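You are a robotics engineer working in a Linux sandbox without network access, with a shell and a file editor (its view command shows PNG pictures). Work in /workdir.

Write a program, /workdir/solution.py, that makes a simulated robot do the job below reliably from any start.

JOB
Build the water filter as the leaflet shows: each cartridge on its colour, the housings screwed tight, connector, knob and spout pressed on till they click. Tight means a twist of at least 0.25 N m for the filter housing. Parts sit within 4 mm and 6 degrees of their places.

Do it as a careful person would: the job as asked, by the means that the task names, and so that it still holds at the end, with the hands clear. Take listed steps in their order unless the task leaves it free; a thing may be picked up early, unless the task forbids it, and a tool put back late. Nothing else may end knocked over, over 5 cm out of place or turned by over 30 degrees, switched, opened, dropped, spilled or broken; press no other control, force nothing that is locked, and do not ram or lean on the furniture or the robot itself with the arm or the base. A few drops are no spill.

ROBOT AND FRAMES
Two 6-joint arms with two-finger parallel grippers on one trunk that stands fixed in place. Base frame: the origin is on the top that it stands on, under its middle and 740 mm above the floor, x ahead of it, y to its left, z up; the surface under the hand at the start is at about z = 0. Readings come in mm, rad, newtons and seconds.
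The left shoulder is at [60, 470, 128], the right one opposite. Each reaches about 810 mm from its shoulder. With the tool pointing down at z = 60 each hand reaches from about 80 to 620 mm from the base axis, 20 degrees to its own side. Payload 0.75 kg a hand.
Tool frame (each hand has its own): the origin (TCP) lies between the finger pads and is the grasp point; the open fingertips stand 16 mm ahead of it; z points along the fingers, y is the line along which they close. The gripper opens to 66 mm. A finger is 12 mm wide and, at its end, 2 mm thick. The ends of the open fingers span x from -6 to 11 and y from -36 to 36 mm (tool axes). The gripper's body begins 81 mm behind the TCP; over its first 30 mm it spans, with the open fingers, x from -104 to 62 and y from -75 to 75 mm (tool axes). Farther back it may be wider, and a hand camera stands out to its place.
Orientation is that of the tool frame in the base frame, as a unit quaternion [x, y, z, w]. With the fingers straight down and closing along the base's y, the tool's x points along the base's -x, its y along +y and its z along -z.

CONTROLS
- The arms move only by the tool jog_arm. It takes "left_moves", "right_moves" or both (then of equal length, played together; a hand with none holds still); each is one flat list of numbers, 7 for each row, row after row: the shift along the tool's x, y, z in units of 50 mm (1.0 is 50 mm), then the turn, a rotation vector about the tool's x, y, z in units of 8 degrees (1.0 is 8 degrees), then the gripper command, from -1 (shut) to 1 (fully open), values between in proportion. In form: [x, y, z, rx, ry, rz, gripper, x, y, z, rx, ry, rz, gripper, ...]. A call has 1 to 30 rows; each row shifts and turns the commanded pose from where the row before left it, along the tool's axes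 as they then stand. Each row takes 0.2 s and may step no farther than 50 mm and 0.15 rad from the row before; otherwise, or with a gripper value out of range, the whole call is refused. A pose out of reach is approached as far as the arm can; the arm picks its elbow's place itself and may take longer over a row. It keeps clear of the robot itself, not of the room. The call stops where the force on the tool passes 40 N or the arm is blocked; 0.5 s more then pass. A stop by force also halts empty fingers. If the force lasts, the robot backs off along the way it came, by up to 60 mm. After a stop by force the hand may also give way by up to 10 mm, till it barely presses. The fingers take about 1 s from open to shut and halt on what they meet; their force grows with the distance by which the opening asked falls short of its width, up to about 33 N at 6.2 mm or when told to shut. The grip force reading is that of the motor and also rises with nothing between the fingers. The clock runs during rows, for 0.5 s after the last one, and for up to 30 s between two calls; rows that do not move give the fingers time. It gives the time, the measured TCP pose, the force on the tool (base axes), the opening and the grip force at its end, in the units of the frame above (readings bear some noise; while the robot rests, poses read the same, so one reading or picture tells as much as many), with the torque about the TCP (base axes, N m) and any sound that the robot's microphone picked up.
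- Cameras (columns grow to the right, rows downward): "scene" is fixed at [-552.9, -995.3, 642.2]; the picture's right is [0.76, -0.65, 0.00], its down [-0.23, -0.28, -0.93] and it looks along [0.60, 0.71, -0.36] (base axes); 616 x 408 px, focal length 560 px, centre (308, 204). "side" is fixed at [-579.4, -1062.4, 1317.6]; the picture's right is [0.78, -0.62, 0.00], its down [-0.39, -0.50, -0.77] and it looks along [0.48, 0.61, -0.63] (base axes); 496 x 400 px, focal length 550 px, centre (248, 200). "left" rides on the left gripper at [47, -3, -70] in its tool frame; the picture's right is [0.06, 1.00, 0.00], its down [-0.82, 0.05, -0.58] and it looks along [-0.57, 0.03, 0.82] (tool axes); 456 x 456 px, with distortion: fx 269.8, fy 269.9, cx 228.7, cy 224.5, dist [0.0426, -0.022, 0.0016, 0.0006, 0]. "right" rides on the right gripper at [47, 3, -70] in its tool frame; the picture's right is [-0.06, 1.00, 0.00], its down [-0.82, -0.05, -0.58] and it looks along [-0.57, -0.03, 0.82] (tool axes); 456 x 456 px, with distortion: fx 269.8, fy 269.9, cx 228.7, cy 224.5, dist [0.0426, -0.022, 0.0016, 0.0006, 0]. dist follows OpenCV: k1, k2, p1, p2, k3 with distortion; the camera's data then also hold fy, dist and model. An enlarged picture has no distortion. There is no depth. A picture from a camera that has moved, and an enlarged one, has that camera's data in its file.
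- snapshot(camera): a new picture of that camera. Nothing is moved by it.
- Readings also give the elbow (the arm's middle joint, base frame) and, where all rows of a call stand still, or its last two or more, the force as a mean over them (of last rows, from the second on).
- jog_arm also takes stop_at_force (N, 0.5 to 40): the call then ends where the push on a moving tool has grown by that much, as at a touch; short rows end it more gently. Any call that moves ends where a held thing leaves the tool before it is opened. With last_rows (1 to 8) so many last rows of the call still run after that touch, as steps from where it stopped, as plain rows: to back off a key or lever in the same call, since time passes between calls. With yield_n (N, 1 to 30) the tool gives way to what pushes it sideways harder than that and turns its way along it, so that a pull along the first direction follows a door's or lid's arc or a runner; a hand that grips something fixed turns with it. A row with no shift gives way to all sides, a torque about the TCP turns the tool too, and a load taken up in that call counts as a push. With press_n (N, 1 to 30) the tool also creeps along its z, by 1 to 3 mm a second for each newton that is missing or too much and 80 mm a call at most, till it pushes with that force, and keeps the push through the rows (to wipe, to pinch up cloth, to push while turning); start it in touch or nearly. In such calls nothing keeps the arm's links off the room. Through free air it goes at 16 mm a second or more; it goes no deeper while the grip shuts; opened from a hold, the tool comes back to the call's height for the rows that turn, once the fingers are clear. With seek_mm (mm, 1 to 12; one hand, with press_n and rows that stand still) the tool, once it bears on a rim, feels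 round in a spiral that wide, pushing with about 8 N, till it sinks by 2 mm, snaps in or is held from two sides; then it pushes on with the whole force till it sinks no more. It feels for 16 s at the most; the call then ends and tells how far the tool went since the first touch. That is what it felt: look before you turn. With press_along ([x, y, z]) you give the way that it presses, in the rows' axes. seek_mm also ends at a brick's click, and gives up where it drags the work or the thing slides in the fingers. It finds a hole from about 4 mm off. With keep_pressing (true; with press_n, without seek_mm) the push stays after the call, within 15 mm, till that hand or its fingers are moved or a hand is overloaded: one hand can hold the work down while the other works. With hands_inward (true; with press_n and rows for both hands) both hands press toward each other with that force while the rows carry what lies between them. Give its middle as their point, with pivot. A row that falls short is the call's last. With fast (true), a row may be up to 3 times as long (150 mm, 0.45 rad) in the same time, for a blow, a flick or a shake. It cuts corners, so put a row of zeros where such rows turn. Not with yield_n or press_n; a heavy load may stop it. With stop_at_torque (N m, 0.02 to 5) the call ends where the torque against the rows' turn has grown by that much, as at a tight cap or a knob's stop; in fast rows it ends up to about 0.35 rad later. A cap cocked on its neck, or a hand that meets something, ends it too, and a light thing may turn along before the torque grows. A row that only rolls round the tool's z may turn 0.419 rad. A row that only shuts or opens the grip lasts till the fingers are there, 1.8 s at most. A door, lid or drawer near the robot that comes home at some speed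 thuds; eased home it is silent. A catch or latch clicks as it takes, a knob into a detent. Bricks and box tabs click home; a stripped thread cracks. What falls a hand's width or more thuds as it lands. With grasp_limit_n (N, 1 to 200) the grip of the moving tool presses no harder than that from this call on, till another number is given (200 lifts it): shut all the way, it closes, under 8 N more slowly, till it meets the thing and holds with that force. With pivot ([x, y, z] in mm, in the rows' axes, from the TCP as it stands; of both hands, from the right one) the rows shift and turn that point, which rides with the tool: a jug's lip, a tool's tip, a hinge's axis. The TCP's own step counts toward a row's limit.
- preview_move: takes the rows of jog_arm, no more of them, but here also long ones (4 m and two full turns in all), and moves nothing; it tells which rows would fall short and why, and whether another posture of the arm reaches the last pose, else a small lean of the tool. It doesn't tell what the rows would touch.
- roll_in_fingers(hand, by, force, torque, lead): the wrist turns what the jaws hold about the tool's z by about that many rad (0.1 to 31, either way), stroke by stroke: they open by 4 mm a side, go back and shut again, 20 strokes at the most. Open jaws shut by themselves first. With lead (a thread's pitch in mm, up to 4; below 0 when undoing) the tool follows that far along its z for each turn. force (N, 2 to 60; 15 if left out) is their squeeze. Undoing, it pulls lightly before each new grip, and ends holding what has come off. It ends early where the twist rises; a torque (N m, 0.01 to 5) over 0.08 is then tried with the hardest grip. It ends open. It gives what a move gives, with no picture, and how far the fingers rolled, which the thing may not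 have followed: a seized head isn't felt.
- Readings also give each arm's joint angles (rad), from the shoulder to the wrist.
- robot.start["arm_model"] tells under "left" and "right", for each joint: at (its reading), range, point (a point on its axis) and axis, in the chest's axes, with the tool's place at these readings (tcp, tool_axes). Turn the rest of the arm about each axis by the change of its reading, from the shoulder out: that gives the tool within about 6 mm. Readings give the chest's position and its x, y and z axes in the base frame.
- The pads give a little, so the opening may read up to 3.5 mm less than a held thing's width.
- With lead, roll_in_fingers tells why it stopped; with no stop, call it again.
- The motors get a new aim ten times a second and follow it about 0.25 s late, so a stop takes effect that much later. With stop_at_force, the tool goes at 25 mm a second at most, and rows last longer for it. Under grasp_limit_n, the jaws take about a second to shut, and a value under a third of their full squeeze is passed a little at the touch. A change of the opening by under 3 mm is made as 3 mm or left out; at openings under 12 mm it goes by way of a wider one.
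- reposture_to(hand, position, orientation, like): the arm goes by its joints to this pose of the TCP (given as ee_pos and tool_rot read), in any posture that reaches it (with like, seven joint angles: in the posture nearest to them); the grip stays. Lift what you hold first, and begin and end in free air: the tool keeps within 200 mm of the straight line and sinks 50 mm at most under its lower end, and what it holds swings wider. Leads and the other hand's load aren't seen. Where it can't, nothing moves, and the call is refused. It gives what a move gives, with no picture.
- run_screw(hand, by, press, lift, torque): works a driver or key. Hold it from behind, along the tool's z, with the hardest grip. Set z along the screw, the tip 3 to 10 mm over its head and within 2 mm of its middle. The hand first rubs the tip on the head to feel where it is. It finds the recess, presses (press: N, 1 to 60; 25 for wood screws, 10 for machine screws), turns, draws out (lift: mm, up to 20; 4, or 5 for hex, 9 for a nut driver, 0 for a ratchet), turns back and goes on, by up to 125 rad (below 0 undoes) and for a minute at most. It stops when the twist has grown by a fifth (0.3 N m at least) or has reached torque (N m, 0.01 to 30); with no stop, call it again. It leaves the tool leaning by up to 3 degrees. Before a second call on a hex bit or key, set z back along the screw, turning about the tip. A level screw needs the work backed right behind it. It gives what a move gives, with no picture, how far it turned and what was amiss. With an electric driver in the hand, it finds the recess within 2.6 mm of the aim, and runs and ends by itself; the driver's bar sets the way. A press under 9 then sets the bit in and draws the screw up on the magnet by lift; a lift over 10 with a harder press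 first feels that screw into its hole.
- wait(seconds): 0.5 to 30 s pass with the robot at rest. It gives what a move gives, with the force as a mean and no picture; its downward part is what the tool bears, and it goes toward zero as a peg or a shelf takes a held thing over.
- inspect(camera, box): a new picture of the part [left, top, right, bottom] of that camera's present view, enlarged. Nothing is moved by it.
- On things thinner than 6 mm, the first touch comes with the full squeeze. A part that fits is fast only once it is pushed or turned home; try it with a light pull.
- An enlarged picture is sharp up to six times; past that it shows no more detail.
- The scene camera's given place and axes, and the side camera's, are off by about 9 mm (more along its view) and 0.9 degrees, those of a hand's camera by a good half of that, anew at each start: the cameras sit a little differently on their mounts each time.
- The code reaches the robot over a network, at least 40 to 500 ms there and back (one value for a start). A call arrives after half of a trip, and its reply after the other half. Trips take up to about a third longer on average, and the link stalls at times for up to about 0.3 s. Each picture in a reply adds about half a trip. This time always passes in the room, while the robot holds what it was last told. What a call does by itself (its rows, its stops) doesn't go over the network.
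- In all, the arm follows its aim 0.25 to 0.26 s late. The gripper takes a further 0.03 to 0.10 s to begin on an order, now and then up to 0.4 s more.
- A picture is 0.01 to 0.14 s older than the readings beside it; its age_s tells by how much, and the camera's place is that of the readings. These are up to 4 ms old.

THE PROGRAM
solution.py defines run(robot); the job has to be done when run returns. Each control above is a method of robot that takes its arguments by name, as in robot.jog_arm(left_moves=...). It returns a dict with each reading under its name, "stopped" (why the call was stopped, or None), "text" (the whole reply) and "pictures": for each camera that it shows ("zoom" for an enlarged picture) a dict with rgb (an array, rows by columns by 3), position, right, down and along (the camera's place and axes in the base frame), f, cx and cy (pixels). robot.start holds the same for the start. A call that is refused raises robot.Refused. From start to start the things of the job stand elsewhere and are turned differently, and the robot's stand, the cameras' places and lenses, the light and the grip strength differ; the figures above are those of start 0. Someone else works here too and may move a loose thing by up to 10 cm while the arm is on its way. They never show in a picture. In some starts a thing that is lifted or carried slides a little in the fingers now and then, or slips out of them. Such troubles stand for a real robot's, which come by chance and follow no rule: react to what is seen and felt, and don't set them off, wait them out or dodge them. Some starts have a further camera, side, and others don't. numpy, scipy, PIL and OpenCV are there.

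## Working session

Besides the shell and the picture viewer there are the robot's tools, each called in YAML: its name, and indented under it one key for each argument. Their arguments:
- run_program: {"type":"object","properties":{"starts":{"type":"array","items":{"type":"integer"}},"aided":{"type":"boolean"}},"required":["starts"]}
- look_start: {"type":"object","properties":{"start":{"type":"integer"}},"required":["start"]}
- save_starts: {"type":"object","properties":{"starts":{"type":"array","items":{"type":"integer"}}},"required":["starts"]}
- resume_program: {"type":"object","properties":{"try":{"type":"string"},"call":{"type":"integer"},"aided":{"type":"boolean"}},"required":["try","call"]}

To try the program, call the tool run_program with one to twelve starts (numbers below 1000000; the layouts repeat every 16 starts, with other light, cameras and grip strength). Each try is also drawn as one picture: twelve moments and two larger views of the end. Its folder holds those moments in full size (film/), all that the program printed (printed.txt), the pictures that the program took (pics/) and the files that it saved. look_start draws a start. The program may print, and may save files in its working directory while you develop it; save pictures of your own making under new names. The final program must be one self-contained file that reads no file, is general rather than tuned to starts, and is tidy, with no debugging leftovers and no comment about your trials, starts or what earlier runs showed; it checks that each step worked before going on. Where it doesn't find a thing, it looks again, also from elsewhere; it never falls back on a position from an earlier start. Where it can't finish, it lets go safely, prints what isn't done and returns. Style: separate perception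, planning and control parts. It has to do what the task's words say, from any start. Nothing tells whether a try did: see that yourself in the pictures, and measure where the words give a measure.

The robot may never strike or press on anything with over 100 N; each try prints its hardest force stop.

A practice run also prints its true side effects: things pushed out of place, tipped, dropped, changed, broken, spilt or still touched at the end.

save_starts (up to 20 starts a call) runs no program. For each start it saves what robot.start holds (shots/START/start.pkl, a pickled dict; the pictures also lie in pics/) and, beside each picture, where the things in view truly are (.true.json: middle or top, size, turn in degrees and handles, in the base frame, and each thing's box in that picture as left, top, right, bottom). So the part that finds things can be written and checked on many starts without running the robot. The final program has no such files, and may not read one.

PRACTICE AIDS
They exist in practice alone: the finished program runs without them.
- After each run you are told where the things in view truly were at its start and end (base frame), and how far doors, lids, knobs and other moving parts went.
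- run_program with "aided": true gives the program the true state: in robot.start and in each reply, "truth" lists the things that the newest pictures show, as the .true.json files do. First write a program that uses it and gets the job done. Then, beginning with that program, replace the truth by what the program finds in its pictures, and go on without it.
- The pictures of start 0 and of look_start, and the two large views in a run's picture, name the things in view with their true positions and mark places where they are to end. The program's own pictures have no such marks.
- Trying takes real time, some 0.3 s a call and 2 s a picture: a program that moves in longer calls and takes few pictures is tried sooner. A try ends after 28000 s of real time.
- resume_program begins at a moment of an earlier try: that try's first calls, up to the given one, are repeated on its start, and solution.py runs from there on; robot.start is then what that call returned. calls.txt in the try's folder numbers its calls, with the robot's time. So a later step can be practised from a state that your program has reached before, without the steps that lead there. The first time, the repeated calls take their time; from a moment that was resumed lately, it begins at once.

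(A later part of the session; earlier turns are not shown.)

```bash
cd /workdir; cat src/f_tracking.py; cat src/h_arm_control.py
```

```text
# ======================================================================
# Perception: following things from close by
# ======================================================================

FAR_OFF, NEARBY, CLOSE = (20, 14, 10, 7, 4, 2, 1.5), (10, 7, 4, 2, 1.5), (5, 3, 2, 1.5, 1)


@dataclass(eq=False)
class Load:
    """A part in the fingers, with its pose in the tool's frame."""
    kind: Kind
    grip: Grip
    pose: np.ndarray
    was_pushed: bool = False


def aligned(kind, frame, like):
    """The pose of a round thing, turned about its own axis to be most like the other."""
    if not kind.is_round:
        return frame
    r = frame[:3, :3].T @ like[:3, :3]
    return frame @ about(2, np.arctan2(r[1, 0] - r[0, 1], r[0, 0] + r[1, 1]))


def local_slack(kind, frame, shift_mm):
    """How far a resting thing may seem from the pose to an arm that sees it from a new posture."""
    upright_and_round = kind.is_round and abs(frame[2, 2]) > 0.9
    tilt = 2.0 if kind is SPOUT else 0.6
    return slack((shift_mm, shift_mm, min(shift_mm, 2.5)), (tilt, tilt, 0.01 if upright_and_round else shift_mm),
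                 pivot=frame[:3, :3] @ kind.middle)


def end_for_end(kind, frame):
    return frame @ shift(*kind.middle) @ about(0, np.pi) @ shift(*-kind.middle)


def track(scene, thing, view, is_close):
    """Update the thing's pose from a view of it; False if it isn't about where it was."""
    kind, others = thing.kind, scene.shapes(thing)

    def fit_from(start, shift_mm, reaches):
        return judge(kind, [view], start, local_slack(kind, start, shift_mm), others, reaches)

    fits = [fit_from(thing.pose, 2, CLOSE) if is_close else fit_from(thing.pose, 7, FAR_OFF)]
    if kind in (HOUSING, CONNECTOR):
        fits.append(fit_from(end_for_end(kind, fits[0].pose), 4, NEARBY))
    # Edges that are found where they were expected tell enough, even where shadows spoil the colours.
    fits = [replace(fit, likeness=max(fit.likeness, 0.35)) for fit in fits]
    if not is_close and kind is not SPOUT:
        fits += [fit_from(guess, 7, NEARBY) for rest in kind.rests for guess in guesses(
            kind, rest, [view], thing.middle[:2] + [[-35], [35]], scene.hulls(thing, *scene.of_kind(BOARD)), 1)]
    best = max(fits, key=lambda fit: fit.merit + 0.03 * (fit is fits[0]))
    if best.merit < 0.8 * LEAST_MERIT[kind]:
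        return False
    thing.pose = aligned(kind, best.pose, thing.pose)
    return True


def track_base(scene, view, load, seat=None):
    """Update the base's pose from a view past the load, or a close one of a seat; False if it isn't about where it was."""
    base = scene.base
    others = scene.shapes(base) + (placed(load.kind.shape, view.tool @ load.pose) if load else [])
    if seat is not None:
        prior = slack(2, 0.4, pivot=seat - base.pose[:3, 3]) + keep_depth(view, seat, base.pose, 0.2)
        fit = judge(base.kind, [view], base.pose, prior, others, CLOSE)
    else:
        level = flat(*base.pose[:2, 3], heading(base.pose))
        fit = max((judge(base.kind, [view], level, slack((8, 8, 3), (0.7, 0.7, 2)), others, reaches)
                   for reaches in (FAR_OFF, NEARBY)), key=lambda fit: fit.score)
    if fit.score < (0.5 if seat is None else 0.4) or fit.score < 0.65 and fit.likeness < 0.3:
        return False
    base.pose = fit.pose
    return True


def refind_base(scene, view, load):
    """Update the pose of a base that may have been moved; False if the view doesn't show it."""
    base = scene.base
    others = scene.shapes(base) + (placed(load.kind.shape, view.tool @ load.pose) if load else [])
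    starts = [flat(*base.pose[:2, 3], heading(base.pose))] + guesses(
        BASE, BASE.rests[0], [view], base.pose[:2, 3] + [[-130], [130]], FURNITURE, 3)
    best = max((judge(base.kind, [view], start, slack((15, 15, 3), (0.7, 0.7, 6)), others, FAR_OFF) for start in starts),
               key=lambda fit: fit.merit)
    if best.score < 0.55 or best.likeness < 0.35:
        return False
    base.pose = best.pose
    return True


def track_load(scene, view, load):
    """Update how the part sits in the fingers, where it may slide, and turn about their closing line.

    Its distance from the camera is hard to see, and is kept unless the part is seen to have moved.
    """
    pads = carry(load.grip.tool, PADS)
    turns = np.array([4, 5, 3] if load.kind is RING else [1.5, 5, 1.5 if load.kind.is_round else 4])
    middle, held = carry(load.pose, pads), view.tool @ load.pose

    def fit_from(scale, reaches, angle=0, slide=0, twist=0, more=0):
        guess = view.tool @ shift(*middle) @ about(1, angle * DEG) @ shift(*-middle) @ load.pose @ flat(0, 0, twist * DEG, slide)
        prior = slack(scale * np.array([3, 1.5, 3]), scale * turns, view.tool[:3, :3], guess[:3, :3] @ (pads - slide * UP))
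        return fit_shape([view], load.kind.shape, guess, prior + more, scene.shapes(), reaches)

    def rating(fit):
        return fit.score * min(fit.count / max(kept.count, 1), 1)

    steady = keep_depth(view, held[:3, 3], held, 0.08)
    best = kept = fit_from(0.3, CLOSE, more=steady)
    if not load.kind.is_round:
        best = max([kept] + [fit_from(0.4, CLOSE, twist=twist, more=steady) for twist in (-9, -6, -3, 3, 6, 9)], key=rating)
    moved = np.linalg.norm(carry(best.pose, pads) - carry(held, pads))
    if load.was_pushed or best.score < 0.5 or moved > 1.5 or angle_between(best.pose[:3, 2], held[:3, 2]) > 3 * DEG:
        fits = [fit_from(1, NEARBY, slide=slide) for slide in np.arange(0, 0.18 * load.kind.size, 5.0)]
        free = max(fits + [fit_from(1.5, FAR_OFF, angle) for angle in (0, -12, 12, -25, 25)], key=rating)
        best = free if rating(free) > rating(best) + 0.08 else best
    if best.score < 0.38:
        return False
    load.pose = inverse(view.tool) @ best.pose
    return True


def seated_pose(scene, step, views, height):
    """Where the step's part is, in the frame of its seat at that height; None if it isn't about there."""
    seat, kind = scene.base.pose @ step.pose(height), step.kind
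    starts = [np.eye(4), shift(z=step.mouth - height)]
    if kind is RING:
        starts += [about(2, angle) @ shift(-7, 0, 12) @ about(1, -25 * DEG) @ about(2, -angle) for angle in np.arange(6) * 60 * DEG]
    fits = [judge(kind, views, seat @ start, slack((2, 2, 4), (4, 4, 0.01 if kind.is_round else 6), seat[:3, :3]),
                  scene.shapes(), NEARBY) for start in starts]
    best = max(fits, key=lambda fit: fit.merit + 0.03 * (fit is fits[0]))
    return inverse(seat) @ best.pose if best.merit > 0.7 * LEAST_MERIT[kind] else None


def is_seated(offset):
    return offset is not None and np.linalg.norm(offset[:3, 3]) < 3.5 and angle_between(offset[:3, 2], UP) < 5 * DEG


# ======================================================================
# Control: one arm
# ======================================================================


class Arm:
    """Moves one arm, and keeps its latest readings and the posture that it was last told to take."""

    def __init__(self, robot, side):
        self.robot, self.side = robot, side
        reading = self.read_pose(robot.start)
        self.linkage = Linkage(side, inverse(reading) @ picture_pose(self.fresh_picture()))
        self.has_clicked = False
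        self.take(robot.start)
        self.aim, self.aim_is_known = self.joints, False
        self.jaws = self.opening
        self.load = None

    def read_pose(self, reply):
        return pose(Rotation.from_quat(reply[f"{self.side}_tool_rot"]).as_matrix(), reply[f"{self.side}_ee_pos"])

    def take(self, reply):
        self.joints = self.linkage.solve(self.read_pose(reply))
        self.force = np.array(reply[f"{self.side}_wrist_force"])
        self.opening = reply[f"{self.side}_gripper_width"]
        self.has_clicked |= any(sound in str(reply.get("heard")) for sound in ("snap", "click"))

    @property
    def tool(self):
        return self.linkage.true_tool(self.joints)

    @property
    def is_holding(self):
        return self.load is not None and self.opening > min(0.5 * self.load.grip.width, 5.0)

    def balls(self):
        """Balls around the hand and what it holds."""
        held = [surface_balls(placed(self.load.kind.hull, self.load.pose))] if self.load else []
        return np.vstack([hand_balls(self.opening), *held])

    def fresh_picture(self):
        return self.robot.snapshot(camera=self.side)["pictures"][self.side]

    def view(self, target=None, size=None):
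        """A new picture; with a target, one that is enlarged to about that size (mm) around it."""
        return self.as_view(self.fresh_picture() if target is None else self.enlarged(target, size))

    def enlarged(self, target, size):
        x, y, depth = carry(inverse(self.tool @ self.linkage.camera_mount()), target)
        depth = max(depth, 30.0)
        half = np.clip(135 * size / depth, 45, 228)
        centre = np.clip(228 + 270 * np.array([x, y]) / depth, half, 456 - half)
        box = [int(v) for v in (*(centre - half), *(centre + half))]
        return self.robot.inspect(camera=self.side, box=box)["pictures"]["zoom"]

    def as_view(self, picture):
        joints = self.linkage.solve(picture_pose(picture) @ inverse(self.linkage.mount))
        return View(picture, self.linkage, joints, self.opening)

    def play(self, postures, **options):
        """Run through the postures, a row each."""
        poses = self.linkage.forward(np.vstack([self.aim, postures]))
        steps = inverse(poses[:-1]) @ poses[1:]
        rows = np.c_[steps[:, :3, 3] / 50, turn_vector(steps[:, :3, :3]) / (8 * DEG),
                     np.full(len(steps), min(2 * self.jaws / FULL_OPENING - 1, 1.0))].round(7)
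        for first in range(0, len(rows), 30):
            try:
                reply = self.robot.jog_arm(**{f"{self.side}_moves": rows[first:first + 30].ravel().tolist()}, **options)
            except self.robot.Refused as refusal:
                raise Trouble(f"the {self.side} arm refused a move: {refusal}")
            self.take(reply)
            self.aim = postures[first:first + 30][-1]
            hindrance = reply["stopped"] or next((key for key in reply if "out of reach" in key), None)
            if hindrance:
                self.aim, self.aim_is_known = self.joints, False
                raise Trouble(f"the {self.side} arm stopped: {hindrance}")
            if self.load and not self.is_holding:
                raise Trouble(f"the {self.load.kind.name} slipped out of the fingers")

    def renew_aim(self, joints):
        """Go to a posture by an absolute command, after which the aim is known again."""
        tool = self.linkage.forward(joints)
        like = np.insert(joints * JOINT_SIGNS[self.side], 2, 0.0)
        try:
            self.take(self.robot.reposture_to(hand=self.side, position=tool[:3, 3].tolist(), like=like.tolist(),
                                              orientation=Rotation.from_matrix(tool[:3, :3]).as_quat().tolist()))
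            self.aim, self.aim_is_known = joints, True
        except self.robot.Refused:
            self.aim = self.joints

    def follow(self, waypoints):
        """Travel through free air and come to rest."""
        postures = between(self.linkage, [self.aim, *waypoints], 42, 0.135)
        self.play(np.vstack([postures, postures[-1]]))
        strayed = difference(self.linkage.forward(self.joints), self.linkage.forward(self.aim))
        if not self.aim_is_known or np.linalg.norm(strayed[:3]) > 22 or np.abs(self.joints - self.aim).max() > 0.3:
            self.renew_aim(self.aim)

    def roll(self, to, pace, **options):
        """Turn the last joint alone, to that angle."""
        postures = np.tile(self.aim, (int(abs(to - self.aim[5]) / pace) + 1, 1))
        postures[:, 5] = np.linspace(self.aim[5], to, len(postures) + 1)[1:]
        self.play(postures, **options)

    def twist(self, to, pace, torque):
        """Roll to that angle; True if the torque against it ends the roll first."""
        try:
            self.roll(to, pace, stop_at_torque=torque)
        except Trouble as trouble:
            if "torque grew" not in str(trouble):
                raise
            return True
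        return False

    def set_jaws(self, opening):
        self.jaws = opening
        self.play(self.aim[None])

    def nudge(self, point, way, rotation=(0, 0, 0)):
        """Shift the aim, and turn it about the point (tool frame)."""
        aimed = self.linkage.true_tool(self.aim)
        axes = turn(rotation) @ aimed[:3, :3]
        target = pose(axes, carry(aimed, point) + way - axes @ point)
        change = self.linkage.readings_for(target) - self.linkage.readings_for(aimed)
        if not np.abs(change).max() < 0.7:
            raise Trouble("the arm is at the end of its reach")
        self.play(between(self.linkage, [self.aim, self.aim + change], 42, 0.135))


class Stroke:
    """Leads a point of the tool along a straight line to its goal, step by step, and feels what it meets.

    Friction in the joints reads as force and makes the tool trail its aim, so each step corrects the
    last, and the force counts from what it was in free motion.
    """

    def __init__(self, arm, along, goal, point):
        self.arm, self.along, self.goal, self.point = arm, along, goal, np.asarray(point, float)
        self.free_forces, self.free_lag = [], np.zeros(6)

    @property
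    def error(self):
        return carry(self.goal, self.point) - carry(self.arm.tool, self.point)

    @property
    def left(self):
        return self.error @ self.along

    @property
    def aside(self):
        return self.error - self.left * self.along

    @property
    def push(self):
        free = np.median(self.free_forces[-5:]) if len(self.free_forces) > 1 else 14.0
        return -self.arm.force @ self.along - free

    def step(self, advance, is_guided=False):
        """Go on and correct the course; where the part is guided by its seat, only a gross error."""
        aside, twist = self.aside, difference(self.goal, self.arm.tool)[3:]
        off, angle, left = np.linalg.norm(aside), np.linalg.norm(twist), self.left
        sideways = unit(aside) * (0.4 * max(off - 1.2, 0) if is_guided else 0.8 * off)
        turning = unit(twist) * min(0.7 * angle, 0.1) * (angle > (2.0 if is_guided else 0.5) * DEG)
        self.arm.nudge(self.point, sideways + advance * self.along, turning)
        if left - self.left > max(0.65 * advance, 0.8) and self.push < 4:
            self.free_forces.append(-self.arm.force @ self.along)
            self.free_lag = self.arm.aim - self.arm.joints

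    def run_to(self, end, pace, limit=12.0, within=np.inf, is_guided=False):
        """Go on till `end` mm are left and the point is so near its line. False if the push passes the limit first."""
        patience = 6
        for _ in range(70):
            remaining = self.left - end
            if self.push > limit:
                return False
            if remaining < 0.7 and (np.linalg.norm(self.aside) < within or not patience):
                return True
            patience -= remaining < 0.7
            self.step(np.clip(0.55 * remaining, 1.5, pace) * (remaining >= 0.7), is_guided)
        raise Trouble("the arm doesn't follow its aim")

    def press(self, limit):
        """Push on until there is a click, or the push passes the limit."""
        for _ in range(40):
            if self.arm.has_clicked or self.push > limit or self.left < -8:
                return
            self.step(2.0, is_guided=True)

    def relax(self, back=0.0):
        """Take the push off, and draw the aim back by so much more."""
        eased = self.arm.linkage.true_tool(self.arm.joints + self.free_lag)
        self.arm.play(between(self.arm.linkage, [self.arm.aim, self.arm.linkage.readings_for(
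            shift(*-back * self.along) @ eased)], 42, 0.135))

    def leave(self, pace):
        """Go to a goal in free air, gently at first. False if something holds the tool back."""
        whole = self.left
        for _ in range(20):
            if self.left < 4 or self.push > 18:
                break
            self.step(min(self.left, pace + 0.8 * max(whole - self.left, 0)))
        return self.left < 4

    def back_out(self, distance):
        """Return along the line till so much is left."""
        return Stroke(self.arm, -self.along, shift(*-distance * self.along) @ self.goal, self.point).leave(7)


def withdraw(arm, distance):
    """Draw the open hand back along its fingers."""
    Stroke(arm, -arm.tool[:3, 2], arm.tool @ shift(z=-distance), PADS).leave(8)
```

```bash
cd /workdir; cat src/g_planning.py
```

```text
# ======================================================================
# Planning
# ======================================================================

STANDOFF, LIFT, HOVER = 85.0, 45.0, 25.0
AZIMUTHS = about(2, np.arange(24) * 15 * DEG)


def surface_balls(solids):
    """Balls (x, y, z, radius) that fill out round solids."""
    balls = []
    for s in solids:
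        radius = min(s.radius, s.half[2], 9.0)
        for z in np.linspace(-1, 1, 2 + int(s.half[2] / 10)) * (s.half[2] - radius):
            centres = circle(s.radius - radius, z, 1 + int((s.radius - radius) / 2))
            balls.append(np.c_[carry(s.frame, centres), np.full(len(centres), radius)])
    return np.vstack(balls)


def clearances(linkage, joints, balls, obstacles):
    """How far the forearm, and the balls that ride with the tool, stay from the obstacles and the table."""
    _, elbow, forearm, _, tool = (linkage.footing() @ link for link in linkage.links(linkage.true_joints(joints)))
    along = np.linspace(0.15, 1, 6)[:, None]
    arm = elbow[..., None, :3, 3] * (1 - along) + forearm[..., None, :3, 3] * along
    centres = np.concatenate([carry(tool, balls[:, :3]), arm], -2)
    radii = np.r_[balls[:, 3], np.full(len(along), 36.0)]
    gaps = (distance_to(obstacles, centres, 85.0) - radii).min(-1)
    guard = (distance_to(GUARDED, carry(linkage.forward(joints), balls[:, :3]), 85.0) - balls[:, 3]).min(-1)
    return np.minimum(gaps, guard), (centres[..., 2] - radii).min(-1)


def arm_hull(linkage, joints):
    """Solids around a whole arm, for the other one to keep off."""
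    _, elbow, forearm, _, tool = (linkage.footing() @ link for link in linkage.links(linkage.true_joints(joints)))
    return [rod(55, linkage.shoulder, elbow[:3, 3], BLACK), rod(45, elbow[:3, 3], forearm[:3, 3], BLACK),
            *placed(HAND_HULL, tool)]


def posture_costs(linkage, tools, way, balls, obstacles, least=-2.0):
    """Cost of moving straight between each tool pose and that pose shifted by `way`; infinite if it can't be done."""
    path = np.repeat(tools[:, None], 4, 1)
    path[..., :3, 3] += np.array([0, 0.15, 0.5, 1])[:, None] * np.broadcast_to(way, (len(tools), 3))[:, None]
    joints = linkage.readings_for(path)
    margin = joint_margin(joints).min(1)
    sweep = np.nan_to_num(np.abs(np.diff(joints, axis=1))).max((1, 2))
    costs = np.full(len(tools), np.inf)
    able = (margin > 0.07) & (sweep < 0.6)
    if able.any():
        gap, floor = (c.min(1) for c in clearances(linkage, joints[able], balls, obstacles))
        cost = 2 * (np.maximum(0.35 - margin[able], 0) / 0.28) ** 2 + sweep[able]
        cost += (np.abs(joints[able, 0]) @ [0, 0, 0, 0.2, 0, 0.08]) ** 2 + 0.15 * np.maximum(joints[able, 0, 4] - 1.6, 0)
        cost += 3 * (np.maximum(12 - gap, 0) / 10) ** 2 + 0.5 * np.maximum(30 - gap, 0) / 30 + 3 * np.maximum(1 - gap, 0)
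        costs[able] = np.where((gap > least) & (floor > 0.3), cost, np.inf)
    return costs


def jaw_opening(grip):
    return min(FULL_OPENING, grip.width + 18)


def grip_costs(linkage, kind, part_poses, choices, obstacles, rise):
    """Cost of each grip (rows) on the part at each pose (columns).

    The open hand comes or goes along its fingers, and the part goes or comes straight up or down.
    """
    costs = []
    for grip in choices:
        balls = hand_balls(jaw_opening(grip))
        tools = part_poses @ grip.tool
        cost = posture_costs(linkage, tools, -STANDOFF * tools[:, :3, 2], balls, obstacles)
        able = np.isfinite(cost)
        cost[able] = (cost[able] + posture_costs(linkage, tools[able], rise * UP, balls, obstacles)) / 2
        costs.append(cost + 12 * np.abs(tools[:, 2, 1]))
    return np.array(costs)


@functools.cache
def fitting_grips(kind):
    """The grips at which the hand, on its way in, keeps off the part itself."""
    fitting = []
    for grip in kind.grips:
        balls = hand_balls(jaw_opening(grip))
        path = np.array([grip.tool @ shift(z=-back) for back in np.linspace(0, STANDOFF, 12)])
        gaps = distance_to(kind.hull, carry(path, balls[:, :3])) - balls[:, 3]
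        if gaps.min() > 2 and gaps[:, balls[:, 3] > 0].min() > 6:
            fitting.append(grip)
    return fitting


@dataclass
class Transfer:
    """How one arm takes a thing: the grip, turned about the part's axis, and what is done with it then.

    It may have to be put down at a pose on the table, or be passed from hand to hand. For each pass
    there are the costs, by arm and grip, of the rest of the way.
    """
    cost: float
    thing: Thing = None
    linkage: Linkage = None
    grip: Grip = None
    turn: np.ndarray = None
    table_pose: np.ndarray = None
    passes: tuple = ()


def turns_of(kind):
    return AZIMUTHS if kind.is_round else AZIMUTHS[:1]


def costs_at(linkages, kind, part_pose, obstacles, rise=LIFT):
    """Costs by arm, grip and turn about the part's axis."""
    return np.array([grip_costs(linkage, kind, part_pose @ turns_of(kind), fitting_grips(kind), obstacles, rise)
                     for linkage in linkages])


def best_transfer(linkages, thing, picks, places):
    """The cheapest way to take the thing, given the costs by arm, grip and turn at both ends."""
    choices = fitting_grips(thing.kind)
    totals = picks.min(2) + places.min(2) + [grip.cost for grip in choices]
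    arm, grip = np.unravel_index(totals.argmin(), totals.shape)
    return Transfer(totals.min(), thing, linkages[arm], choices[grip], turns_of(thing.kind)[picks[arm, grip].argmin()])


def free_spots(thing, obstacles, count=22):
    """Places on the table with much room around them, well apart."""
    spots = lattice(np.arange(110, 500, 15), np.arange(-440, 460, 15), 0)
    room = np.minimum(distance_to(obstacles, spots + 10 * UP, 130.0), distance_to(obstacles, spots + 110 * UP, 130.0))
    room -= 0.03 * np.linalg.norm(spots - [280, 0, 0], axis=1)
    chosen = []
    while len(chosen) < count and room.max() > 20:
        chosen.append(spots[room.argmax()])
        room[np.linalg.norm(spots - chosen[-1], axis=1) < 55] = 0
    return chosen


def table_costs(linkages, kind, part_poses, usable, obstacles):
    """Costs by arm, grip and pose of a part on the table, for the usable pairs of arm and grip."""
    costs = np.full((*usable.shape, len(part_poses)), np.inf)
    for arm, grip in np.argwhere(usable):
        costs[arm, grip] = grip_costs(linkages[arm], kind, part_poses, [fitting_grips(kind)[grip]], obstacles, LIFT)[0]
    return costs


def table_poses(thing, rest, obstacles):
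    """Poses in that rest, by spot and heading, and what it costs that they are close to other things."""
    poses = np.array([shift(*spot) @ AZIMUTHS[::2] @ rest.pose for spot in free_spots(thing, obstacles)]).reshape(-1, 4, 4)
    room = distance_to(obstacles, carry(poses, surface_points(thing.kind.hull))).min(-1, initial=60)
    return poses, np.where(room > 15, (60 - room) / 30, np.inf)


def staged_transfer(linkages, thing, picks, places, obstacles):
    """The cheapest way to put the thing down where one arm, with one grip, can take it to its goal."""
    best, kind = Transfer(np.inf), thing.kind
    grip_cost = np.array([grip.cost for grip in fitting_grips(kind)])
    first, second = picks.min(2) + grip_cost, places.min(2) + grip_cost
    for rest in kind.rests:
        if not rest.is_on_table or not np.isfinite(first).any() or not np.isfinite(second).any():
            continue
        poses, crowding = table_poses(thing, rest, obstacles)
        down, up = (table_costs(linkages, kind, poses, cost < cost.min() + 3, obstacles) for cost in (first, second))
        # From a roomy place there is always a way on, if only to yet another place.
        onward = np.minimum((up + second[..., None]).min((0, 1)), 15)
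        if not rest.has_heading:
            onward = onward.reshape(-1, 12).min(1).repeat(12)
        down = down + onward + crowding + 3 + rest.has_heading
        transfer = best_transfer(linkages, thing, picks, down)
        if transfer.cost < best.cost:
            arm, grip = linkages.index(transfer.linkage), fitting_grips(kind).index(transfer.grip)
            best = replace(transfer, table_pose=poses[down[arm, grip].argmin()])
    return best


@functools.cache
def pass_costs(kind):
    """Cost of passing the part from a hand with one grip (rows) to a hand with another (columns)."""
    choices = fitting_grips(kind)
    balls = hand_balls(max(map(jaw_opening, choices)))
    ways = np.array([[grip.tool @ shift(z=-back) for back in (0, STANDOFF / 2, STANDOFF)] for grip in choices])
    gaps = np.array([(distance_to(placed(HAND_HULL, grip.tool), carry(ways, balls[:, :3]), 85.0) - balls[:, 3]).min((1, 2))
                     for grip in choices])
    gaps = np.minimum(gaps, gaps.T)
    return np.where(gaps > 10, 3 + np.maximum(35 - gaps, 0) / 10, np.inf) + [grip.cost for grip in choices]


def passed_transfers(linkages, thing, picks, places):
    """The cheapest ways to take the thing to its goal by passing it to the other hand, or there and back."""
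    passes, onward = (), places.min(2)
    for _ in range(2):
        passes, onward = (onward, *passes), (pass_costs(thing.kind) + onward[::-1, None]).min(2)
        yield replace(best_transfer(linkages, thing, picks, onward[..., None]), passes=passes)


def plan_meeting(linkages, giver, load, onward, obstacles):
    """The posture in which to hold the load out, and how the other arm takes it there."""
    kind, taker = load.kind, linkages[1 - linkages.index(giver)]
    choices = fitting_grips(kind)
    onward = onward[linkages.index(taker)] + pass_costs(kind)[choices.index(load.grip)]
    poses = np.array([shift(*place) @ about(0, lean * DEG) @ AZIMUTHS[::2] @ shift(*-kind.middle) for lean in (-45, 0, 45)
                      for place in lattice((230, 330), (-80, 0, 80), (140, 220))]).reshape(-1, 4, 4)
    poses = poses[distance_to(obstacles, carry(poses, surface_points(kind.hull))).min(1) > 30]
    give = grip_costs(giver, kind, poses, [replace(load.grip, tool=inverse(load.pose))], obstacles, 0)[0]
    poses, give, likely = poses[np.isfinite(give)], give[np.isfinite(give)], np.argsort(onward)[:8]
    if not len(poses):
        raise Trouble(f"the {kind.name} can't be held out")
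    totals = grip_costs(taker, kind, poses, [choices[k] for k in likely], obstacles, 0) + give + onward[likely, None]
    options = []
    for row, column in zip(*np.unravel_index(np.argsort(totals, None)[:15], totals.shape)):
        joints, grip = giver.readings_for(poses[column] @ inverse(load.pose)), choices[likely[row]]
        beside = grip_costs(taker, kind, poses[[column]], [grip], arm_hull(giver, joints), 0)[0, 0]
        options.append((joints, Transfer(totals[row, column] + beside, None, taker, grip, np.eye(4))))
    joints, transfer = min(options, key=lambda option: option[1].cost)
    if not np.isfinite(transfer.cost):
        raise Trouble(f"the {kind.name} can't be passed to the other hand")
    return joints, transfer


def stroke_of(step):
    return step.clear + HOVER - step.let_go


def sees_seat(linkage, step, grip, height):
    """Whether the camera has the mouth of the seat in view, with the part held at that height over it."""
    x, y, depth = carry(inverse(step.pose(height) @ grip.tool @ linkage.camera_mount()), (*step.at, step.mouth))
    return max(abs(x), abs(y)) < 0.76 * depth


def seating_cost(linkage, step, grip):
    """What it costs to push a part off its axis, or to have its seat out of view or behind the fingers."""
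    is_off_axis = np.linalg.norm(carry(grip.tool, PADS)[:2]) > 15
    if not sees_seat(linkage, step, grip, step.clear + 15) or (step.clicks and is_off_axis):
        return np.inf
    return 1.5 * (step.clicks and grip.tool[2, 0] > 0.55)


def plan_step(linkages, scene, step, failures):
    """Which thing to take for the step and how: straight to the base, or by way of the table or the other hand.

    The transfers that have failed make their arm and grip dearer.
    """
    shunned = np.array([[[1.5 * sum(tried.linkage is linkage and tried.grip is grip for tried in failures)]
                         for grip in fitting_grips(step.kind)] for linkage in linkages])
    seating = [[seating_cost(linkages[0], step, grip)] for grip in fitting_grips(step.kind)]
    options = []
    for thing in scene.of_kind(step.kind):
        obstacles = scene.obstacles(thing)
        places = costs_at(linkages, step.kind, scene.base.pose @ step.pose(step.let_go), obstacles, stroke_of(step))
        options.append((thing, costs_at(linkages, step.kind, thing.pose, obstacles) + shunned, places + seating))
    transfers = [best_transfer(linkages, *option) for option in options]
    if not step.kind.is_round:
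        transfers += passed_transfers(linkages, *options[0])
    elif min(transfer.cost for transfer in transfers) > min(places.min() for _, _, places in options) + 4:
        transfers += [staged_transfer(linkages, *option, scene.obstacles(option[0])) for option in options]
    best = min(transfers, key=lambda transfer: transfer.cost)
    if not np.isfinite(best.cost):
        raise Trouble(f"no hand can take the {step.kind.name} to its place")
    return best


def raised(linkage, joints, height):
    """The posture with the tool lifted to the height, and drawn in where the arm is too short for that."""
    _, _, forearm, _, tool = linkage.links(joints)
    wrist = forearm[:3, 3] - linkage.shoulder + max(height - tool[2, 3], 0) * UP
    wrist[2] = min(wrist[2], 520)
    wrist[:2] *= min(1.0, np.sqrt(592 ** 2 - wrist[2] ** 2) / np.hypot(*wrist[:2]))
    out = np.r_[linkage.reach(wrist + linkage.shoulder), joints[3:]]
    out[4] -= (out[1:3].sum() - joints[1:3].sum()) * np.cos(joints[3])
    return np.clip(out, JOINT_LOW + 0.05, JOINT_HIGH - 0.05)


def between(linkage, waypoints, most_mm, most_turn):
    """Postures along the straight legs between the waypoints, spaced within the limits; without the first."""
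    postures = []
    for a, b in zip(waypoints, waypoints[1:]):
        fine = linkage.forward(np.linspace(a, b, 13))
        steps = np.array([difference(p, q) for p, q in zip(fine, fine[1:])])
        need = max(np.linalg.norm(steps[:, :3], axis=1).max() / most_mm,
                   np.linalg.norm(steps[:, 3:], axis=1).max() / most_turn)
        postures += list(np.linspace(a, b, int(12 * need) + 2)[1:])
    return np.array(postures)


def way_out(linkage, joints, gaps_at):
    """Postures that lead from a narrow place towards free air."""
    steps = np.c_[lattice(*[(0, -0.025, 0.025)] * 3), np.zeros((27, 3))]
    way = [joints]
    while len(way) < 9 and gaps_at(way[-1]) < 30:
        options = np.clip(way[-1] + steps, JOINT_LOW + 0.03, JOINT_HIGH - 0.03)
        way.append(options[gaps_at(options).argmax()])
    return way


def routes_between(linkage, first, last):
    """Ways from the first waypoints to the last ones: straight, at several heights, and with the arm drawn in."""
    start, goal, heights = first[-1], last[0], (0, 150, 210, 280, 350, 420)
    middles = [[]] + [[raised(linkage, start, a), raised(linkage, goal, b)]
                      for a, b in itertools.product(heights, heights) if 0 < a + b and abs(a - b) < 160]
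    drawn_in = [np.r_[q[0], -0.55, 1.6, 0, 1.9, q[5]] for q in (start, goal)]
    middles.append([raised(linkage, start, 300), *drawn_in, raised(linkage, goal, 300)])
    return [first + middle + last for middle in middles]


def plan_route(linkage, start, goal, balls, obstacles):
    """Waypoints from one posture to another, over whatever stands between."""
    def gaps_at(postures):
        return np.minimum(*clearances(linkage, postures, balls, obstacles))

    needed = min(12.0, gaps_at(np.array([start, goal])).min() - 2)
    for first, last in (([start], [goal]), (way_out(linkage, start, gaps_at), way_out(linkage, goal, gaps_at)[::-1])):
        best, least = None, np.inf
        for route in routes_between(linkage, first, last):
            postures = between(linkage, route, 18, 0.14)
            gaps = gaps_at(postures)
            cost = len(postures) + (np.maximum(45 - gaps, 0) ** 2).sum() / 60
            if gaps.min() > needed and cost < least:
                best, least = route, cost
            if best is route and gaps.min() > 40:
                break
        if best is not None:
            return best
    raise Trouble("there is no free way for the arm")


def viewpoints(linkage, target, distances, elevations, balls, obstacles, rolls=(0,)):
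    """Postures from which the camera sees the target past the fingers, with their costs and the camera's places."""
    bearing = np.arctan2(*(target - linkage.shoulder)[1::-1])
    options = np.array(list(itertools.product(distances, elevations, np.arange(-120, 121, 20), rolls)), float)
    distance, (elevation, azimuth, roll) = options[:, 0], options[:, 1:].T * DEG
    sights = shift(*target) @ about(2, bearing + azimuth) @ about(1, np.pi / 2 + elevation) @ about(2, roll)
    sights[:, :3, 3] -= distance[:, None] * sights[:, :3, 2]
    tools = sights @ about(1, 19 * DEG) @ shift(*-linkage.camera_mount()[:3, 3])
    costs = posture_costs(linkage, tools, np.zeros(3), balls, obstacles, least=30)
    able = np.isfinite(costs) & (tools[:, 2, 3] > 70)
    return linkage.readings_for(tools[able]), costs[able], sights[able, :3, 3]


def spread_out(postures, count):
    """So many of the postures, as unlike as can be, in an order that saves travel."""
    scaled = postures * [2.5, 2, 2, 1.2, 1.5, 0.8]
    chosen = [np.linalg.norm(scaled - scaled.mean(0), axis=1).argmin()]
    while len(chosen) < min(count, len(postures)):
        chosen.append(np.linalg.norm(scaled[:, None] - scaled[chosen], axis=2).min(1).argmax())
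    order = [chosen.pop(0)]
    while chosen:
        order.append(chosen.pop(np.linalg.norm(scaled[chosen] - scaled[order[-1]], axis=1).argmin()))
    return postures[order]


def overhead_posture(linkage, x, y, yaw, height, lean):
    """The fingers down at that place, which is given for the left arm and mirrored for the right."""
    side = np.sign(linkage.shoulder[1])
    return linkage.readings_for(flat(x, side * y, side * yaw * DEG, height) @ about(1, (180 + lean) * DEG))


def parking_posture(linkage):
    return overhead_posture(linkage, 243, 640, 43, 330, 0)


def survey_postures(linkage):
    """Postures from which an arm's camera covers its half of the table."""
    places = [(240, 350, 90), (360, 350, 60), (300, 450, 0), (360, 250, -90), (240, 150, -120)]
    return [overhead_posture(linkage, *place, 320, 10) for place in places]


def calibration_postures(linkage, target, distances, obstacles):
    postures, costs, _ = viewpoints(linkage, target, distances, (40, 55, 70, 85), hand_balls(FULL_OPENING), obstacles,
                                    (-35, 0, 35))
    cheapest = np.argsort(costs)[:max(20, len(costs) // 2)]
    return spread_out(postures[cheapest], 8) if len(cheapest) else []


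def looking_postures(linkage, target, distances, elevations, count, balls, obstacles, hiding):
    """So many easy postures with a free sight of the target, from different sides."""
    postures, costs, eyes = viewpoints(linkage, target, distances, elevations, balls, obstacles)
    if not len(postures):
        return []
    sights = unit(eyes - target)
    costs += 3 * (cast(placed(hiding, shift(*-target)), sights)[0] < min(distances))
    chosen = []
    for _ in range(min(count, len(postures))):
        chosen.append(costs.argmin())
        costs += 5 * np.maximum(1 - angle_between(sights, sights[chosen[-1]]) / (50 * DEG), 0)
    return postures[chosen]


def best_turn(linkage, load, part_pose, obstacles, rise):
    """The part's pose, turned about its axis so that the hand that holds it is best off."""
    poses = part_pose @ turns_of(load.kind)
    for grip in (replace(load.grip, tool=inverse(load.pose)), load.grip):
        costs = grip_costs(linkage, load.kind, poses, [grip], obstacles, rise)[0]
        if np.isfinite(costs.min()):
            return poses[costs.argmin()]
    raise Trouble(f"the hand can't put the {load.kind.name} there")


def highest_hover(linkage, tool, heights, balls, obstacles):
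    """The posture at the first of the heights over the tool pose from which it can be reached straight down."""
    for height in heights:
        if np.isfinite(posture_costs(linkage, shift(z=heights[-1])[None] @ tool, (height - heights[-1]) * UP, balls, obstacles))[0]:
            break
    return linkage.readings_for(shift(z=height) @ tool)


def plan_put_away(linkage, load, tool, obstacles):
    """A pose on the table for the held part. If it can't be laid as it rests, it is leant as low as it goes."""
    thing, grip = Thing(load.kind, tool @ load.pose), replace(load.grip, tool=inverse(load.pose))
    ways = [[rest.pose for rest in load.kind.rests if rest.is_on_table]]
    ways += [about(0, np.array([lean, -lean]) * DEG) for lean in (60, 40, 20)] + [[pose(thing.pose[:3, :3], 0)]]
    for way in ways:
        rests = [Rest(shift(z=-lowest_point(load.kind.hull, frame)) @ frame, 0) for frame in way]
        poses, crowding = map(np.concatenate, zip(*(table_poses(thing, rest, obstacles) for rest in rests)))
        costs = grip_costs(linkage, load.kind, poses, [grip], obstacles, LIFT)[0] + crowding
        if np.isfinite(costs).any():
            return poses[costs.argmin()]
    raise Trouble(f"there is no room to put the {load.kind.name} down")


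def plan_screwing(linkages, housing, obstacles):
    """The arm that has most room to turn the housing from above, and a pose for its tool."""
    tools = housing @ AZIMUTHS @ SCREWING_GRIP.tool
    options = []
    for linkage in linkages:
        costs = posture_costs(linkage, tools, 45 * UP, hand_balls(FULL_OPENING), obstacles)
        options.append((np.minimum(costs, 20).mean(), costs.min(), linkage, tools[costs.argmin()]))
    _, cost, linkage, tool = min(options, key=lambda option: option[0])
    if not np.isfinite(cost):
        raise Trouble("no hand can take the housing from above")
    return linkage, tool
```

```bash
cd /workdir; cat src/i_workcell.py src/j_job.py
```

```text
# ======================================================================
# Control: both arms, and looking about
# ======================================================================


class Workcell:
    """Moves one arm at a time clear of everything, and keeps the scene up to date."""

    def __init__(self, robot):
        self.arms = [Arm(robot, side) for side in SHOULDERS]
        self.linkages = [arm.linkage for arm in self.arms]
        self.scene = Scene()
        self.parked = set()

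    def arm_of(self, linkage):
        return self.arms[self.linkages.index(linkage)]

    def other(self, arm):
        return self.arms[1 - self.arms.index(arm)]

    def nearest_arms(self, place):
        return sorted(self.arms, key=lambda arm: np.linalg.norm(place - arm.linkage.shoulder))

    def travel(self, arm, joints):
        other = self.other(arm)
        obstacles = self.scene.obstacles() + arm_hull(other.linkage, other.joints)
        arm.follow(plan_route(arm.linkage, arm.joints, joints, arm.balls(), obstacles)[1:])

    def park(self, arm):
        if arm not in self.parked:
            self.travel(arm, parking_posture(arm.linkage))
            self.parked.add(arm)

    def go(self, arm, joints):
        if not self.other(arm).load:
            self.park(self.other(arm))
        self.parked.discard(arm)
        self.travel(arm, joints)

    def views_from(self, arm, postures, target=None, size=None):
        """Views from those of the postures that the arm can get to."""
        for posture in postures:
            try:
                self.go(arm, posture)
            except Trouble:
                if arm.load and not arm.is_holding:
                    raise
            else:
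                yield arm.view(target, size)

    def views_around(self, target, count, size=None, distances=(280, 350), elevations=(50, 65, 80)):
        """Views of a place from several sides, by the arm that holds a part or else the nearest that can."""
        for arm in [arm for arm in self.arms if arm.load] or self.nearest_arms(target):
            postures = looking_postures(arm.linkage, target, distances, elevations, count, arm.balls(),
                                        self.scene.obstacles(), [s for s in self.scene.hulls() if distance_to([s], target) > 0])
            if len(postures):
                return list(self.views_from(arm, postures, target if size else None, size))
        return []

    def survey(self):
        """Look over the table, calibrate the arms, and find the job's things."""
        scene = self.scene
        views = [arm.view() for arm in self.arms]
        for arm in self.arms:
            self.park(arm)
        for arm in self.arms:
            views += self.views_from(arm, survey_postures(arm.linkage))
        views += self.calibrate(views)
        for view in views:
            view.locate()
        scene.explore(views)
        if any(scene.missing(kind) > 0 for kinds in SEARCH_ORDER for kind in kinds):
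            views = list(self.sweep())
            scene.explore(views)
        for holder in scene.of_kind(HOLDER):
            scene.seek([SPOUT], self.views_around(holder.middle + 70 * UP, 3, 260, (300, 350), (45, 55, 70)))
        scene.fence_off()

    def calibrate(self, views):
        """Find the base, and calibrate both arms on it. Gives the views that this took."""
        calibration, more = Calibration(self.linkages), []
        calibration.begin(views[::-1])
        for arm in self.arms[::-1]:
            for distances in ((290, 360, 450), (320, 400)):
                target = carry(calibration.base, SLAB_TOP * UP)
                for view in self.views_from(arm, calibration_postures(arm.linkage, target, distances, self.scene.obstacles())):
                    calibration.use(view)
                    more.append(view)
                if len(calibration.sightings[arm.linkage]) >= 7:
                    break
            if len(calibration.sightings[arm.linkage]) < 4:
                raise Trouble(f"the {arm.side} hand doesn't see the base well enough")
            arm.linkage.calibrated = True
        self.scene.base.pose = calibration.base
        self.scene.things.append(self.scene.base)
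        return more

    def sweep(self):
        """Views of the whole table, piece by piece."""
        for row, y in enumerate(np.linspace(-420, 560, 6)):
            for x in (170, 430)[::1 - 2 * (row % 2)]:
                yield from self.views_around(np.array([x, y, 20.0]), 1, distances=(330, 400), elevations=(65, 80))

    def search(self, kind, near):
        """Look for a part that is missing: around the place, if there is one, and then all over the table."""
        if near is not None:
            views = self.views_around(np.r_[near[:2], 20.0], 3)
            self.scene.seek([kind], views, near[:2] + [[-190], [190]])
        if self.scene.missing(kind) > 0:
            self.scene.seek([kind], list(self.sweep()))

    def find_base(self):
        """Look for the base from farther off."""
        base = self.scene.base
        for view in self.views_around(carry(base.pose, SLAB_TOP * UP), 3, distances=(360, 430)):
            load = next((arm.load for arm in self.arms if arm.load), None)
            if refind_base(self.scene, view, load):
                return
        raise Trouble("the base isn't to be seen")


# ======================================================================
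# Control: the job
# ======================================================================

ATTEMPTS = 7
RING_TILT = 8 * DEG
# A part that is a little off its seat slides in under this push (N), and doesn't yet slip in the fingers.
PROBE = 14.0
TIGHT, WRIST_TRAVEL = 0.4, 2.8
# Where to try a seat: along the camera's line of sight, where it is least sure, and across it.
SEARCH_OFFSETS = [(0, 0), (1.7, 0), (-1.7, 0), (0, 1.3), (0, -1.3), (3.4, 0), (-3.4, 0)]


class Job:
    """Takes the parts to their places, one step of the leaflet after the other."""

    def __init__(self, robot):
        self.robot = robot
        self.cell = Workcell(robot)
        self.scene = self.cell.scene
        self.arm = self.cell.arms[0]
        self.last_seen = None
        self.failures = []
        self.screwed = 0.0

    def persist(self, action, step):
        """Repeat the action, setting things right after each trouble, till it says that it is done."""
        for _ in range(ATTEMPTS):
            try:
                if action(step):
                    return
            except Trouble as trouble:
                print(f"{step.kind.name}: {trouble}")
                self.recover()
        raise Trouble(f"the {step.kind.name} didn't get into its place")

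    def fit(self, step):
        """Take a part for the step to the base, or else to a place from which that can be done."""
        if not self.scene.of_kind(step.kind) or self.last_seen is not None:
            self.cell.search(step.kind, self.last_seen)
            self.last_seen = None
        if not self.scene.of_kind(step.kind):
            raise Trouble("there is none to be seen")
        transfer = plan_step(self.cell.linkages, self.scene, step, self.failures)
        self.failures.append(transfer)
        self.pick(transfer)
        if transfer.table_pose is not None:
            self.set_down(transfer.table_pose)
            self.failures.pop()
            return False
        for onward in transfer.passes:
            self.pass_on(onward)
        self.insert(step)
        if step.clicks:
            self.scene.mount(step, step.home)
        return step.clicks or self.check(step, step.let_go if step.kind is HOUSING else step.home)

    def approach(self, transfer):
        """Bring the open fingers around the thing, correcting by what the camera sees on the way."""
        arm = self.arm = self.cell.arm_of(transfer.linkage)
        thing, grip = transfer.thing, transfer.grip
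        planned = thing.pose = thing.pose @ transfer.turn
        arm.jaws = jaw_opening(grip)
        self.cell.go(arm, arm.linkage.readings_for(planned @ grip.tool @ shift(z=-STANDOFF)))
        if not track(self.scene, thing, arm.view(), False):
            self.lose(thing)
        moved = difference(thing.pose @ grip.tool, planned @ grip.tool)
        if np.linalg.norm(moved[:3]) > 22 or np.linalg.norm(moved[3:]) > 20 * DEG:
            self.failures.clear()
            raise Trouble("it isn't where it was")
        stroke = Stroke(arm, (thing.pose @ grip.tool)[:3, 2], thing.pose @ grip.tool, PADS)
        if stroke.run_to(38, 16, within=2.5):
            if not track(self.scene, thing, arm.view(thing.middle, 1.5 * thing.kind.size + 20), True):
                stroke.back_out(STANDOFF)
                self.lose(thing)
            stroke.goal = thing.pose @ grip.tool
            stroke.run_to(0, 7, 8, within=1.2)
        if stroke.push > 4:
            stroke.relax(2)
        if stroke.left > min(0.6 * grip.width, 8):
            stroke.back_out(STANDOFF)
            raise Trouble("the fingers met something on their way")
        return stroke

    def lose(self, thing):
        self.scene.things.remove(thing)
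        self.last_seen = thing.middle
        self.failures.clear()
        raise Trouble("it has gone from its place")

    def grasp(self, transfer):
        thing, grip = transfer.thing, transfer.grip
        stroke = self.approach(transfer)
        arm = self.arm
        held = inverse(arm.tool) @ thing.pose
        arm.set_jaws(0)
        if abs(arm.opening + 0.8 - grip.width) > min(4.5, 0.45 * grip.width):
            arm.set_jaws(jaw_opening(grip))
            stroke.back_out(STANDOFF)
            raise Trouble("the fingers didn't close on it")
        self.scene.things.remove(thing)
        arm.load = Load(thing.kind, grip, shift(y=-(held @ grip.tool)[1, 3]) @ held)

    def pick(self, transfer):
        self.grasp(transfer)
        arm = self.arm
        if not Stroke(arm, UP, shift(z=LIFT) @ arm.tool, arm.load.pose[:3, 3]).leave(7):
            raise Trouble("it doesn't come free")

    def pass_on(self, onward):
        """Hold the load out, and take it with the other hand."""
        giver, scene = self.arm, self.scene
        joints, transfer = plan_meeting(self.cell.linkages, giver.linkage, giver.load, onward, scene.obstacles())
        self.cell.go(giver, joints)
        for last_try in (False, False, True):
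            track_load(scene, giver.view(), giver.load)
            transfer.thing = Thing(giver.load.kind, giver.tool @ giver.load.pose)
            scene.things.append(transfer.thing)
            try:
                self.grasp(transfer)
                break
            except Trouble:
                scene.things = [thing for thing in scene.things if thing is not transfer.thing]
                self.arm, self.last_seen = giver, None
                giver.set_jaws(0)
                if last_try:
                    raise
        self.let_go(giver)

    def hover(self, part_pose, heights):
        """Carry the part over a pose, which it gives back turned as suits the hand."""
        arm, obstacles = self.arm, self.scene.obstacles()
        part_pose = best_turn(arm.linkage, arm.load, part_pose, obstacles, heights[-1])
        self.cell.go(arm, highest_hover(arm.linkage, part_pose @ inverse(arm.load.pose), heights, arm.balls(), obstacles))
        return part_pose

    def release(self, stroke):
        if stroke.push > 3:
            stroke.relax(2)
        self.let_go(self.arm)

    def let_go(self, arm):
        grip, arm.load = arm.load.grip, None
        arm.set_jaws(jaw_opening(grip))
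        withdraw(arm, STANDOFF)

    def set_down(self, table_pose):
        arm, load = self.arm, self.arm.load
        table_pose = self.hover(table_pose, [LIFT])
        track_load(self.scene, arm.view(), load)
        table_pose = aligned(load.kind, table_pose, arm.tool @ load.pose)
        stroke = Stroke(arm, -UP, table_pose @ inverse(load.pose), carry(load.pose, load.kind.middle))
        stroke.run_to(7, 10)
        stroke.run_to(-9, 2.5, 6, is_guided=True)
        self.scene.things.append(Thing(load.kind, table_pose))
        self.release(stroke)

    def sight(self, step, is_close):
        """See how the base stands and how the part sits in the fingers; False if the base isn't where it was."""
        arm, scene = self.arm, self.scene
        seat = carry(scene.base.pose @ step.pose(step.mouth), [0, 0, 10])
        view = arm.view(seat, 110 if step.kind in (KNOB, CONNECTOR, SPOUT) else 150) if is_close else arm.view()
        sees_base = track_base(scene, view, arm.load, seat if is_close else None)
        track_load(scene, view, arm.load)
        return sees_base

    def seat_goal(self, step, offset=(0, 0)):
        """The pose of the tool that has the part where it is to be let go."""
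        arm, load = self.arm, self.arm.load
        seat = aligned(step.kind, self.scene.base.pose @ step.pose(step.let_go), arm.tool @ load.pose)
        across = unit(arm.tool[:3, 1] * [1, 1, 0])
        seat[:3, 3] += offset[0] * np.cross(across, UP) + offset[1] * across
        if step.kind is RING:
            wall = load.grip.tool[1, 3]
            seat = seat @ shift(y=wall + 0.8 * np.sign(wall)) @ about(0, np.sign(wall) * RING_TILT) @ shift(y=-wall)
        return seat @ inverse(load.pose)

    def insert(self, step):
        arm, scene = self.arm, self.scene
        depth, free = step.mouth - step.let_go, step.clear - step.let_go
        heights = [free + more for more in (70, 45) if sees_seat(arm.linkage, step, arm.load.grip, step.clear + more)]
        for _ in range(2):
            self.hover(scene.base.pose @ step.pose(step.let_go), heights + [free + HOVER])
            if self.sight(step, False):
                break
            self.cell.find_base()
        else:
            raise Trouble("it can't be made out over its place")
        stroke = Stroke(arm, -scene.base.pose[:3, 2], self.seat_goal(step), arm.load.pose[:3, 3])
        if step.kind is HOUSING and not (stroke.run_to(free + 6, 14, within=1.5) and stroke.run_to(depth + 25, 12, 9)):
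            stroke.back_out(free + HOVER)
            raise Trouble("it doesn't pass over the cartridge")
        for offset in SEARCH_OFFSETS:
            stroke.run_to(depth + (16 if step.kind is RING else 10), 14, within=1.5)
            self.sight(step, True)
            stroke.goal, stroke.point = self.seat_goal(step, offset), arm.load.pose[:3, 3]
            if self.enter(step, stroke):
                return self.release(stroke)
            arm.load.was_pushed = True
            stroke.back_out(depth + 18)
        stroke.back_out(free + HOVER)
        raise Trouble("it doesn't go into its place")

    def enter(self, step, stroke):
        """Lead the part from just over its seat to where it is let go; False if it sticks on the way."""
        depth = step.mouth - step.let_go
        if step.kind is RING:
            stroke.run_to(7, 2.5, 7, within=0.6)
            stroke.run_to(0, 2, 6, within=0.6)
            return stroke.left < 3
        self.arm.has_clicked = False
        stroke.run_to(depth + 3, 2.5, 7, within=0.7)
        stroke.run_to(depth - 3, 2, 4)
        if not stroke.run_to(max(0.4 * depth, 2.5), 2.5, min(step.push, PROBE), is_guided=True):
            return self.arm.has_clicked
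        stroke.press(step.push)
        return self.arm.has_clicked if step.clicks else stroke.left < 3.5

    def check(self, step, height):
        """Look whether the part sits at that height in its place. If it is near but not in it, it counts as loose."""
        scene, kind = self.scene, step.kind
        middle, size = carry(scene.base.pose @ step.pose(height), kind.middle), 1.3 * kind.size + 70
        for look in range(3):
            views = self.cell.views_around(middle, look, size)[-1:] if look else [self.arm.view(middle, size)]
            scene.mount(step, height)
            for view in views:
                track_base(scene, view, None, None if look else middle)
            scene.mount(step, None)
            offset = seated_pose(scene, step, views, height)
            if is_seated(offset):
                scene.mount(step, height)
                return True
            if offset is not None and look:
                scene.things.append(Thing(kind, scene.base.pose @ step.pose(height) @ offset))
                return False
        self.last_seen = middle
        return False

    def tighten(self, step):
        """Take the housing from above and screw it down till it is tight."""
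        scene = self.scene
        linkage, tool = plan_screwing(self.cell.linkages, scene.base.pose @ step.pose(step.let_go), scene.obstacles())
        arm = self.arm = self.cell.arm_of(linkage)
        place = inverse(scene.base.pose) @ tool
        arm.jaws = FULL_OPENING
        self.cell.go(arm, highest_hover(linkage, tool, [70, 45], arm.balls(), scene.obstacles()))
        if not track_base(scene, arm.view(), None):
            self.cell.find_base()
            return False
        stroke = Stroke(arm, -scene.base.pose[:3, 2], scene.base.pose @ place, np.zeros(3))
        if not (stroke.run_to(33, 12, within=1.5) and stroke.run_to(0, 8, 8, within=0.8)):
            raise Trouble("the fingers don't get around it")
        is_tight = self.screw()
        arm.roll(0.0, 0.4)
        withdraw(arm, 60)
        if is_tight and self.screwed > THREAD_LENGTH - 2.5:
            scene.mount(step, step.home)
            return True
        return is_tight and self.check(step, step.home)

    def screw(self):
        """Turn the housing stroke by stroke: briskly down its thread, slowly where it may get tight. Ends open."""
        arm = self.arm
        for _ in range(6):
            arm.roll(-WRIST_TRAVEL, 0.4)
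            arm.set_jaws(0)
            if abs(arm.opening - SCREWING_GRIP.width) > 5:
                raise Trouble("the fingers didn't close on it")
            is_tight = False
            while arm.aim[5] < WRIST_TRAVEL - 0.01 and not is_tight:
                start, brisk = arm.aim[5], THREAD_LENGTH - 2.0 - self.screwed
                span = min(WRIST_TRAVEL - start, np.clip(brisk, 1.4, 2.8))
                is_tight = arm.twist(start + span, 0.3 if brisk >= span else 0.05, TIGHT)
                self.screwed += arm.aim[5] - start
                if not is_tight:
                    arm.nudge(np.zeros(3), -UP * THREAD_PITCH * span / (2 * np.pi))
            arm.set_jaws(FULL_OPENING)
            if is_tight:
                arm.renew_aim(arm.joints)
                return True
        return False

    def recover(self):
        """Get the hand into free air, and what it still holds onto the table."""
        arm = self.arm
        for _ in range(3):
            try:
                if arm.load and not arm.is_holding:
                    arm.load, self.last_seen = None, carry(arm.tool, PADS)
                if not arm.load:
                    arm.set_jaws(max(arm.jaws, 30))
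                if min(clearances(arm.linkage, arm.joints, arm.balls(), self.scene.obstacles())) < 25:
                    Stroke(arm, UP, shift(z=LIFT) @ arm.tool, PADS).leave(7)
                if arm.load:
                    self.set_down(plan_put_away(arm.linkage, arm.load, arm.tool, self.scene.obstacles()))
                return
            except Trouble as trouble:
                print(trouble)

    def do(self, step):
        self.failures, self.screwed = [], 0.0
        self.persist(self.fit, step)
        if step.kind is HOUSING:
            self.persist(self.tighten, step)

    def finish(self):
        """Let go of what is still held, and take the hands out of the way."""
        if self.arm.load:
            self.recover()
        for arm in sorted(self.cell.arms, key=lambda arm: arm is not self.arm):
            try:
                self.cell.park(arm)
            except Trouble as trouble:
                print(trouble)


def run(robot):
    job, to_do = Job(robot), list(STEPS)
    try:
        job.cell.survey()
        while to_do:
            job.do(to_do[0])
            to_do.pop(0)
    except Trouble as trouble:
        print(f"Given up: {trouble}.")
    job.finish()
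    print("Not done: " + ", ".join(step.kind.name for step in to_do) if to_do else "The filter is built.")
```

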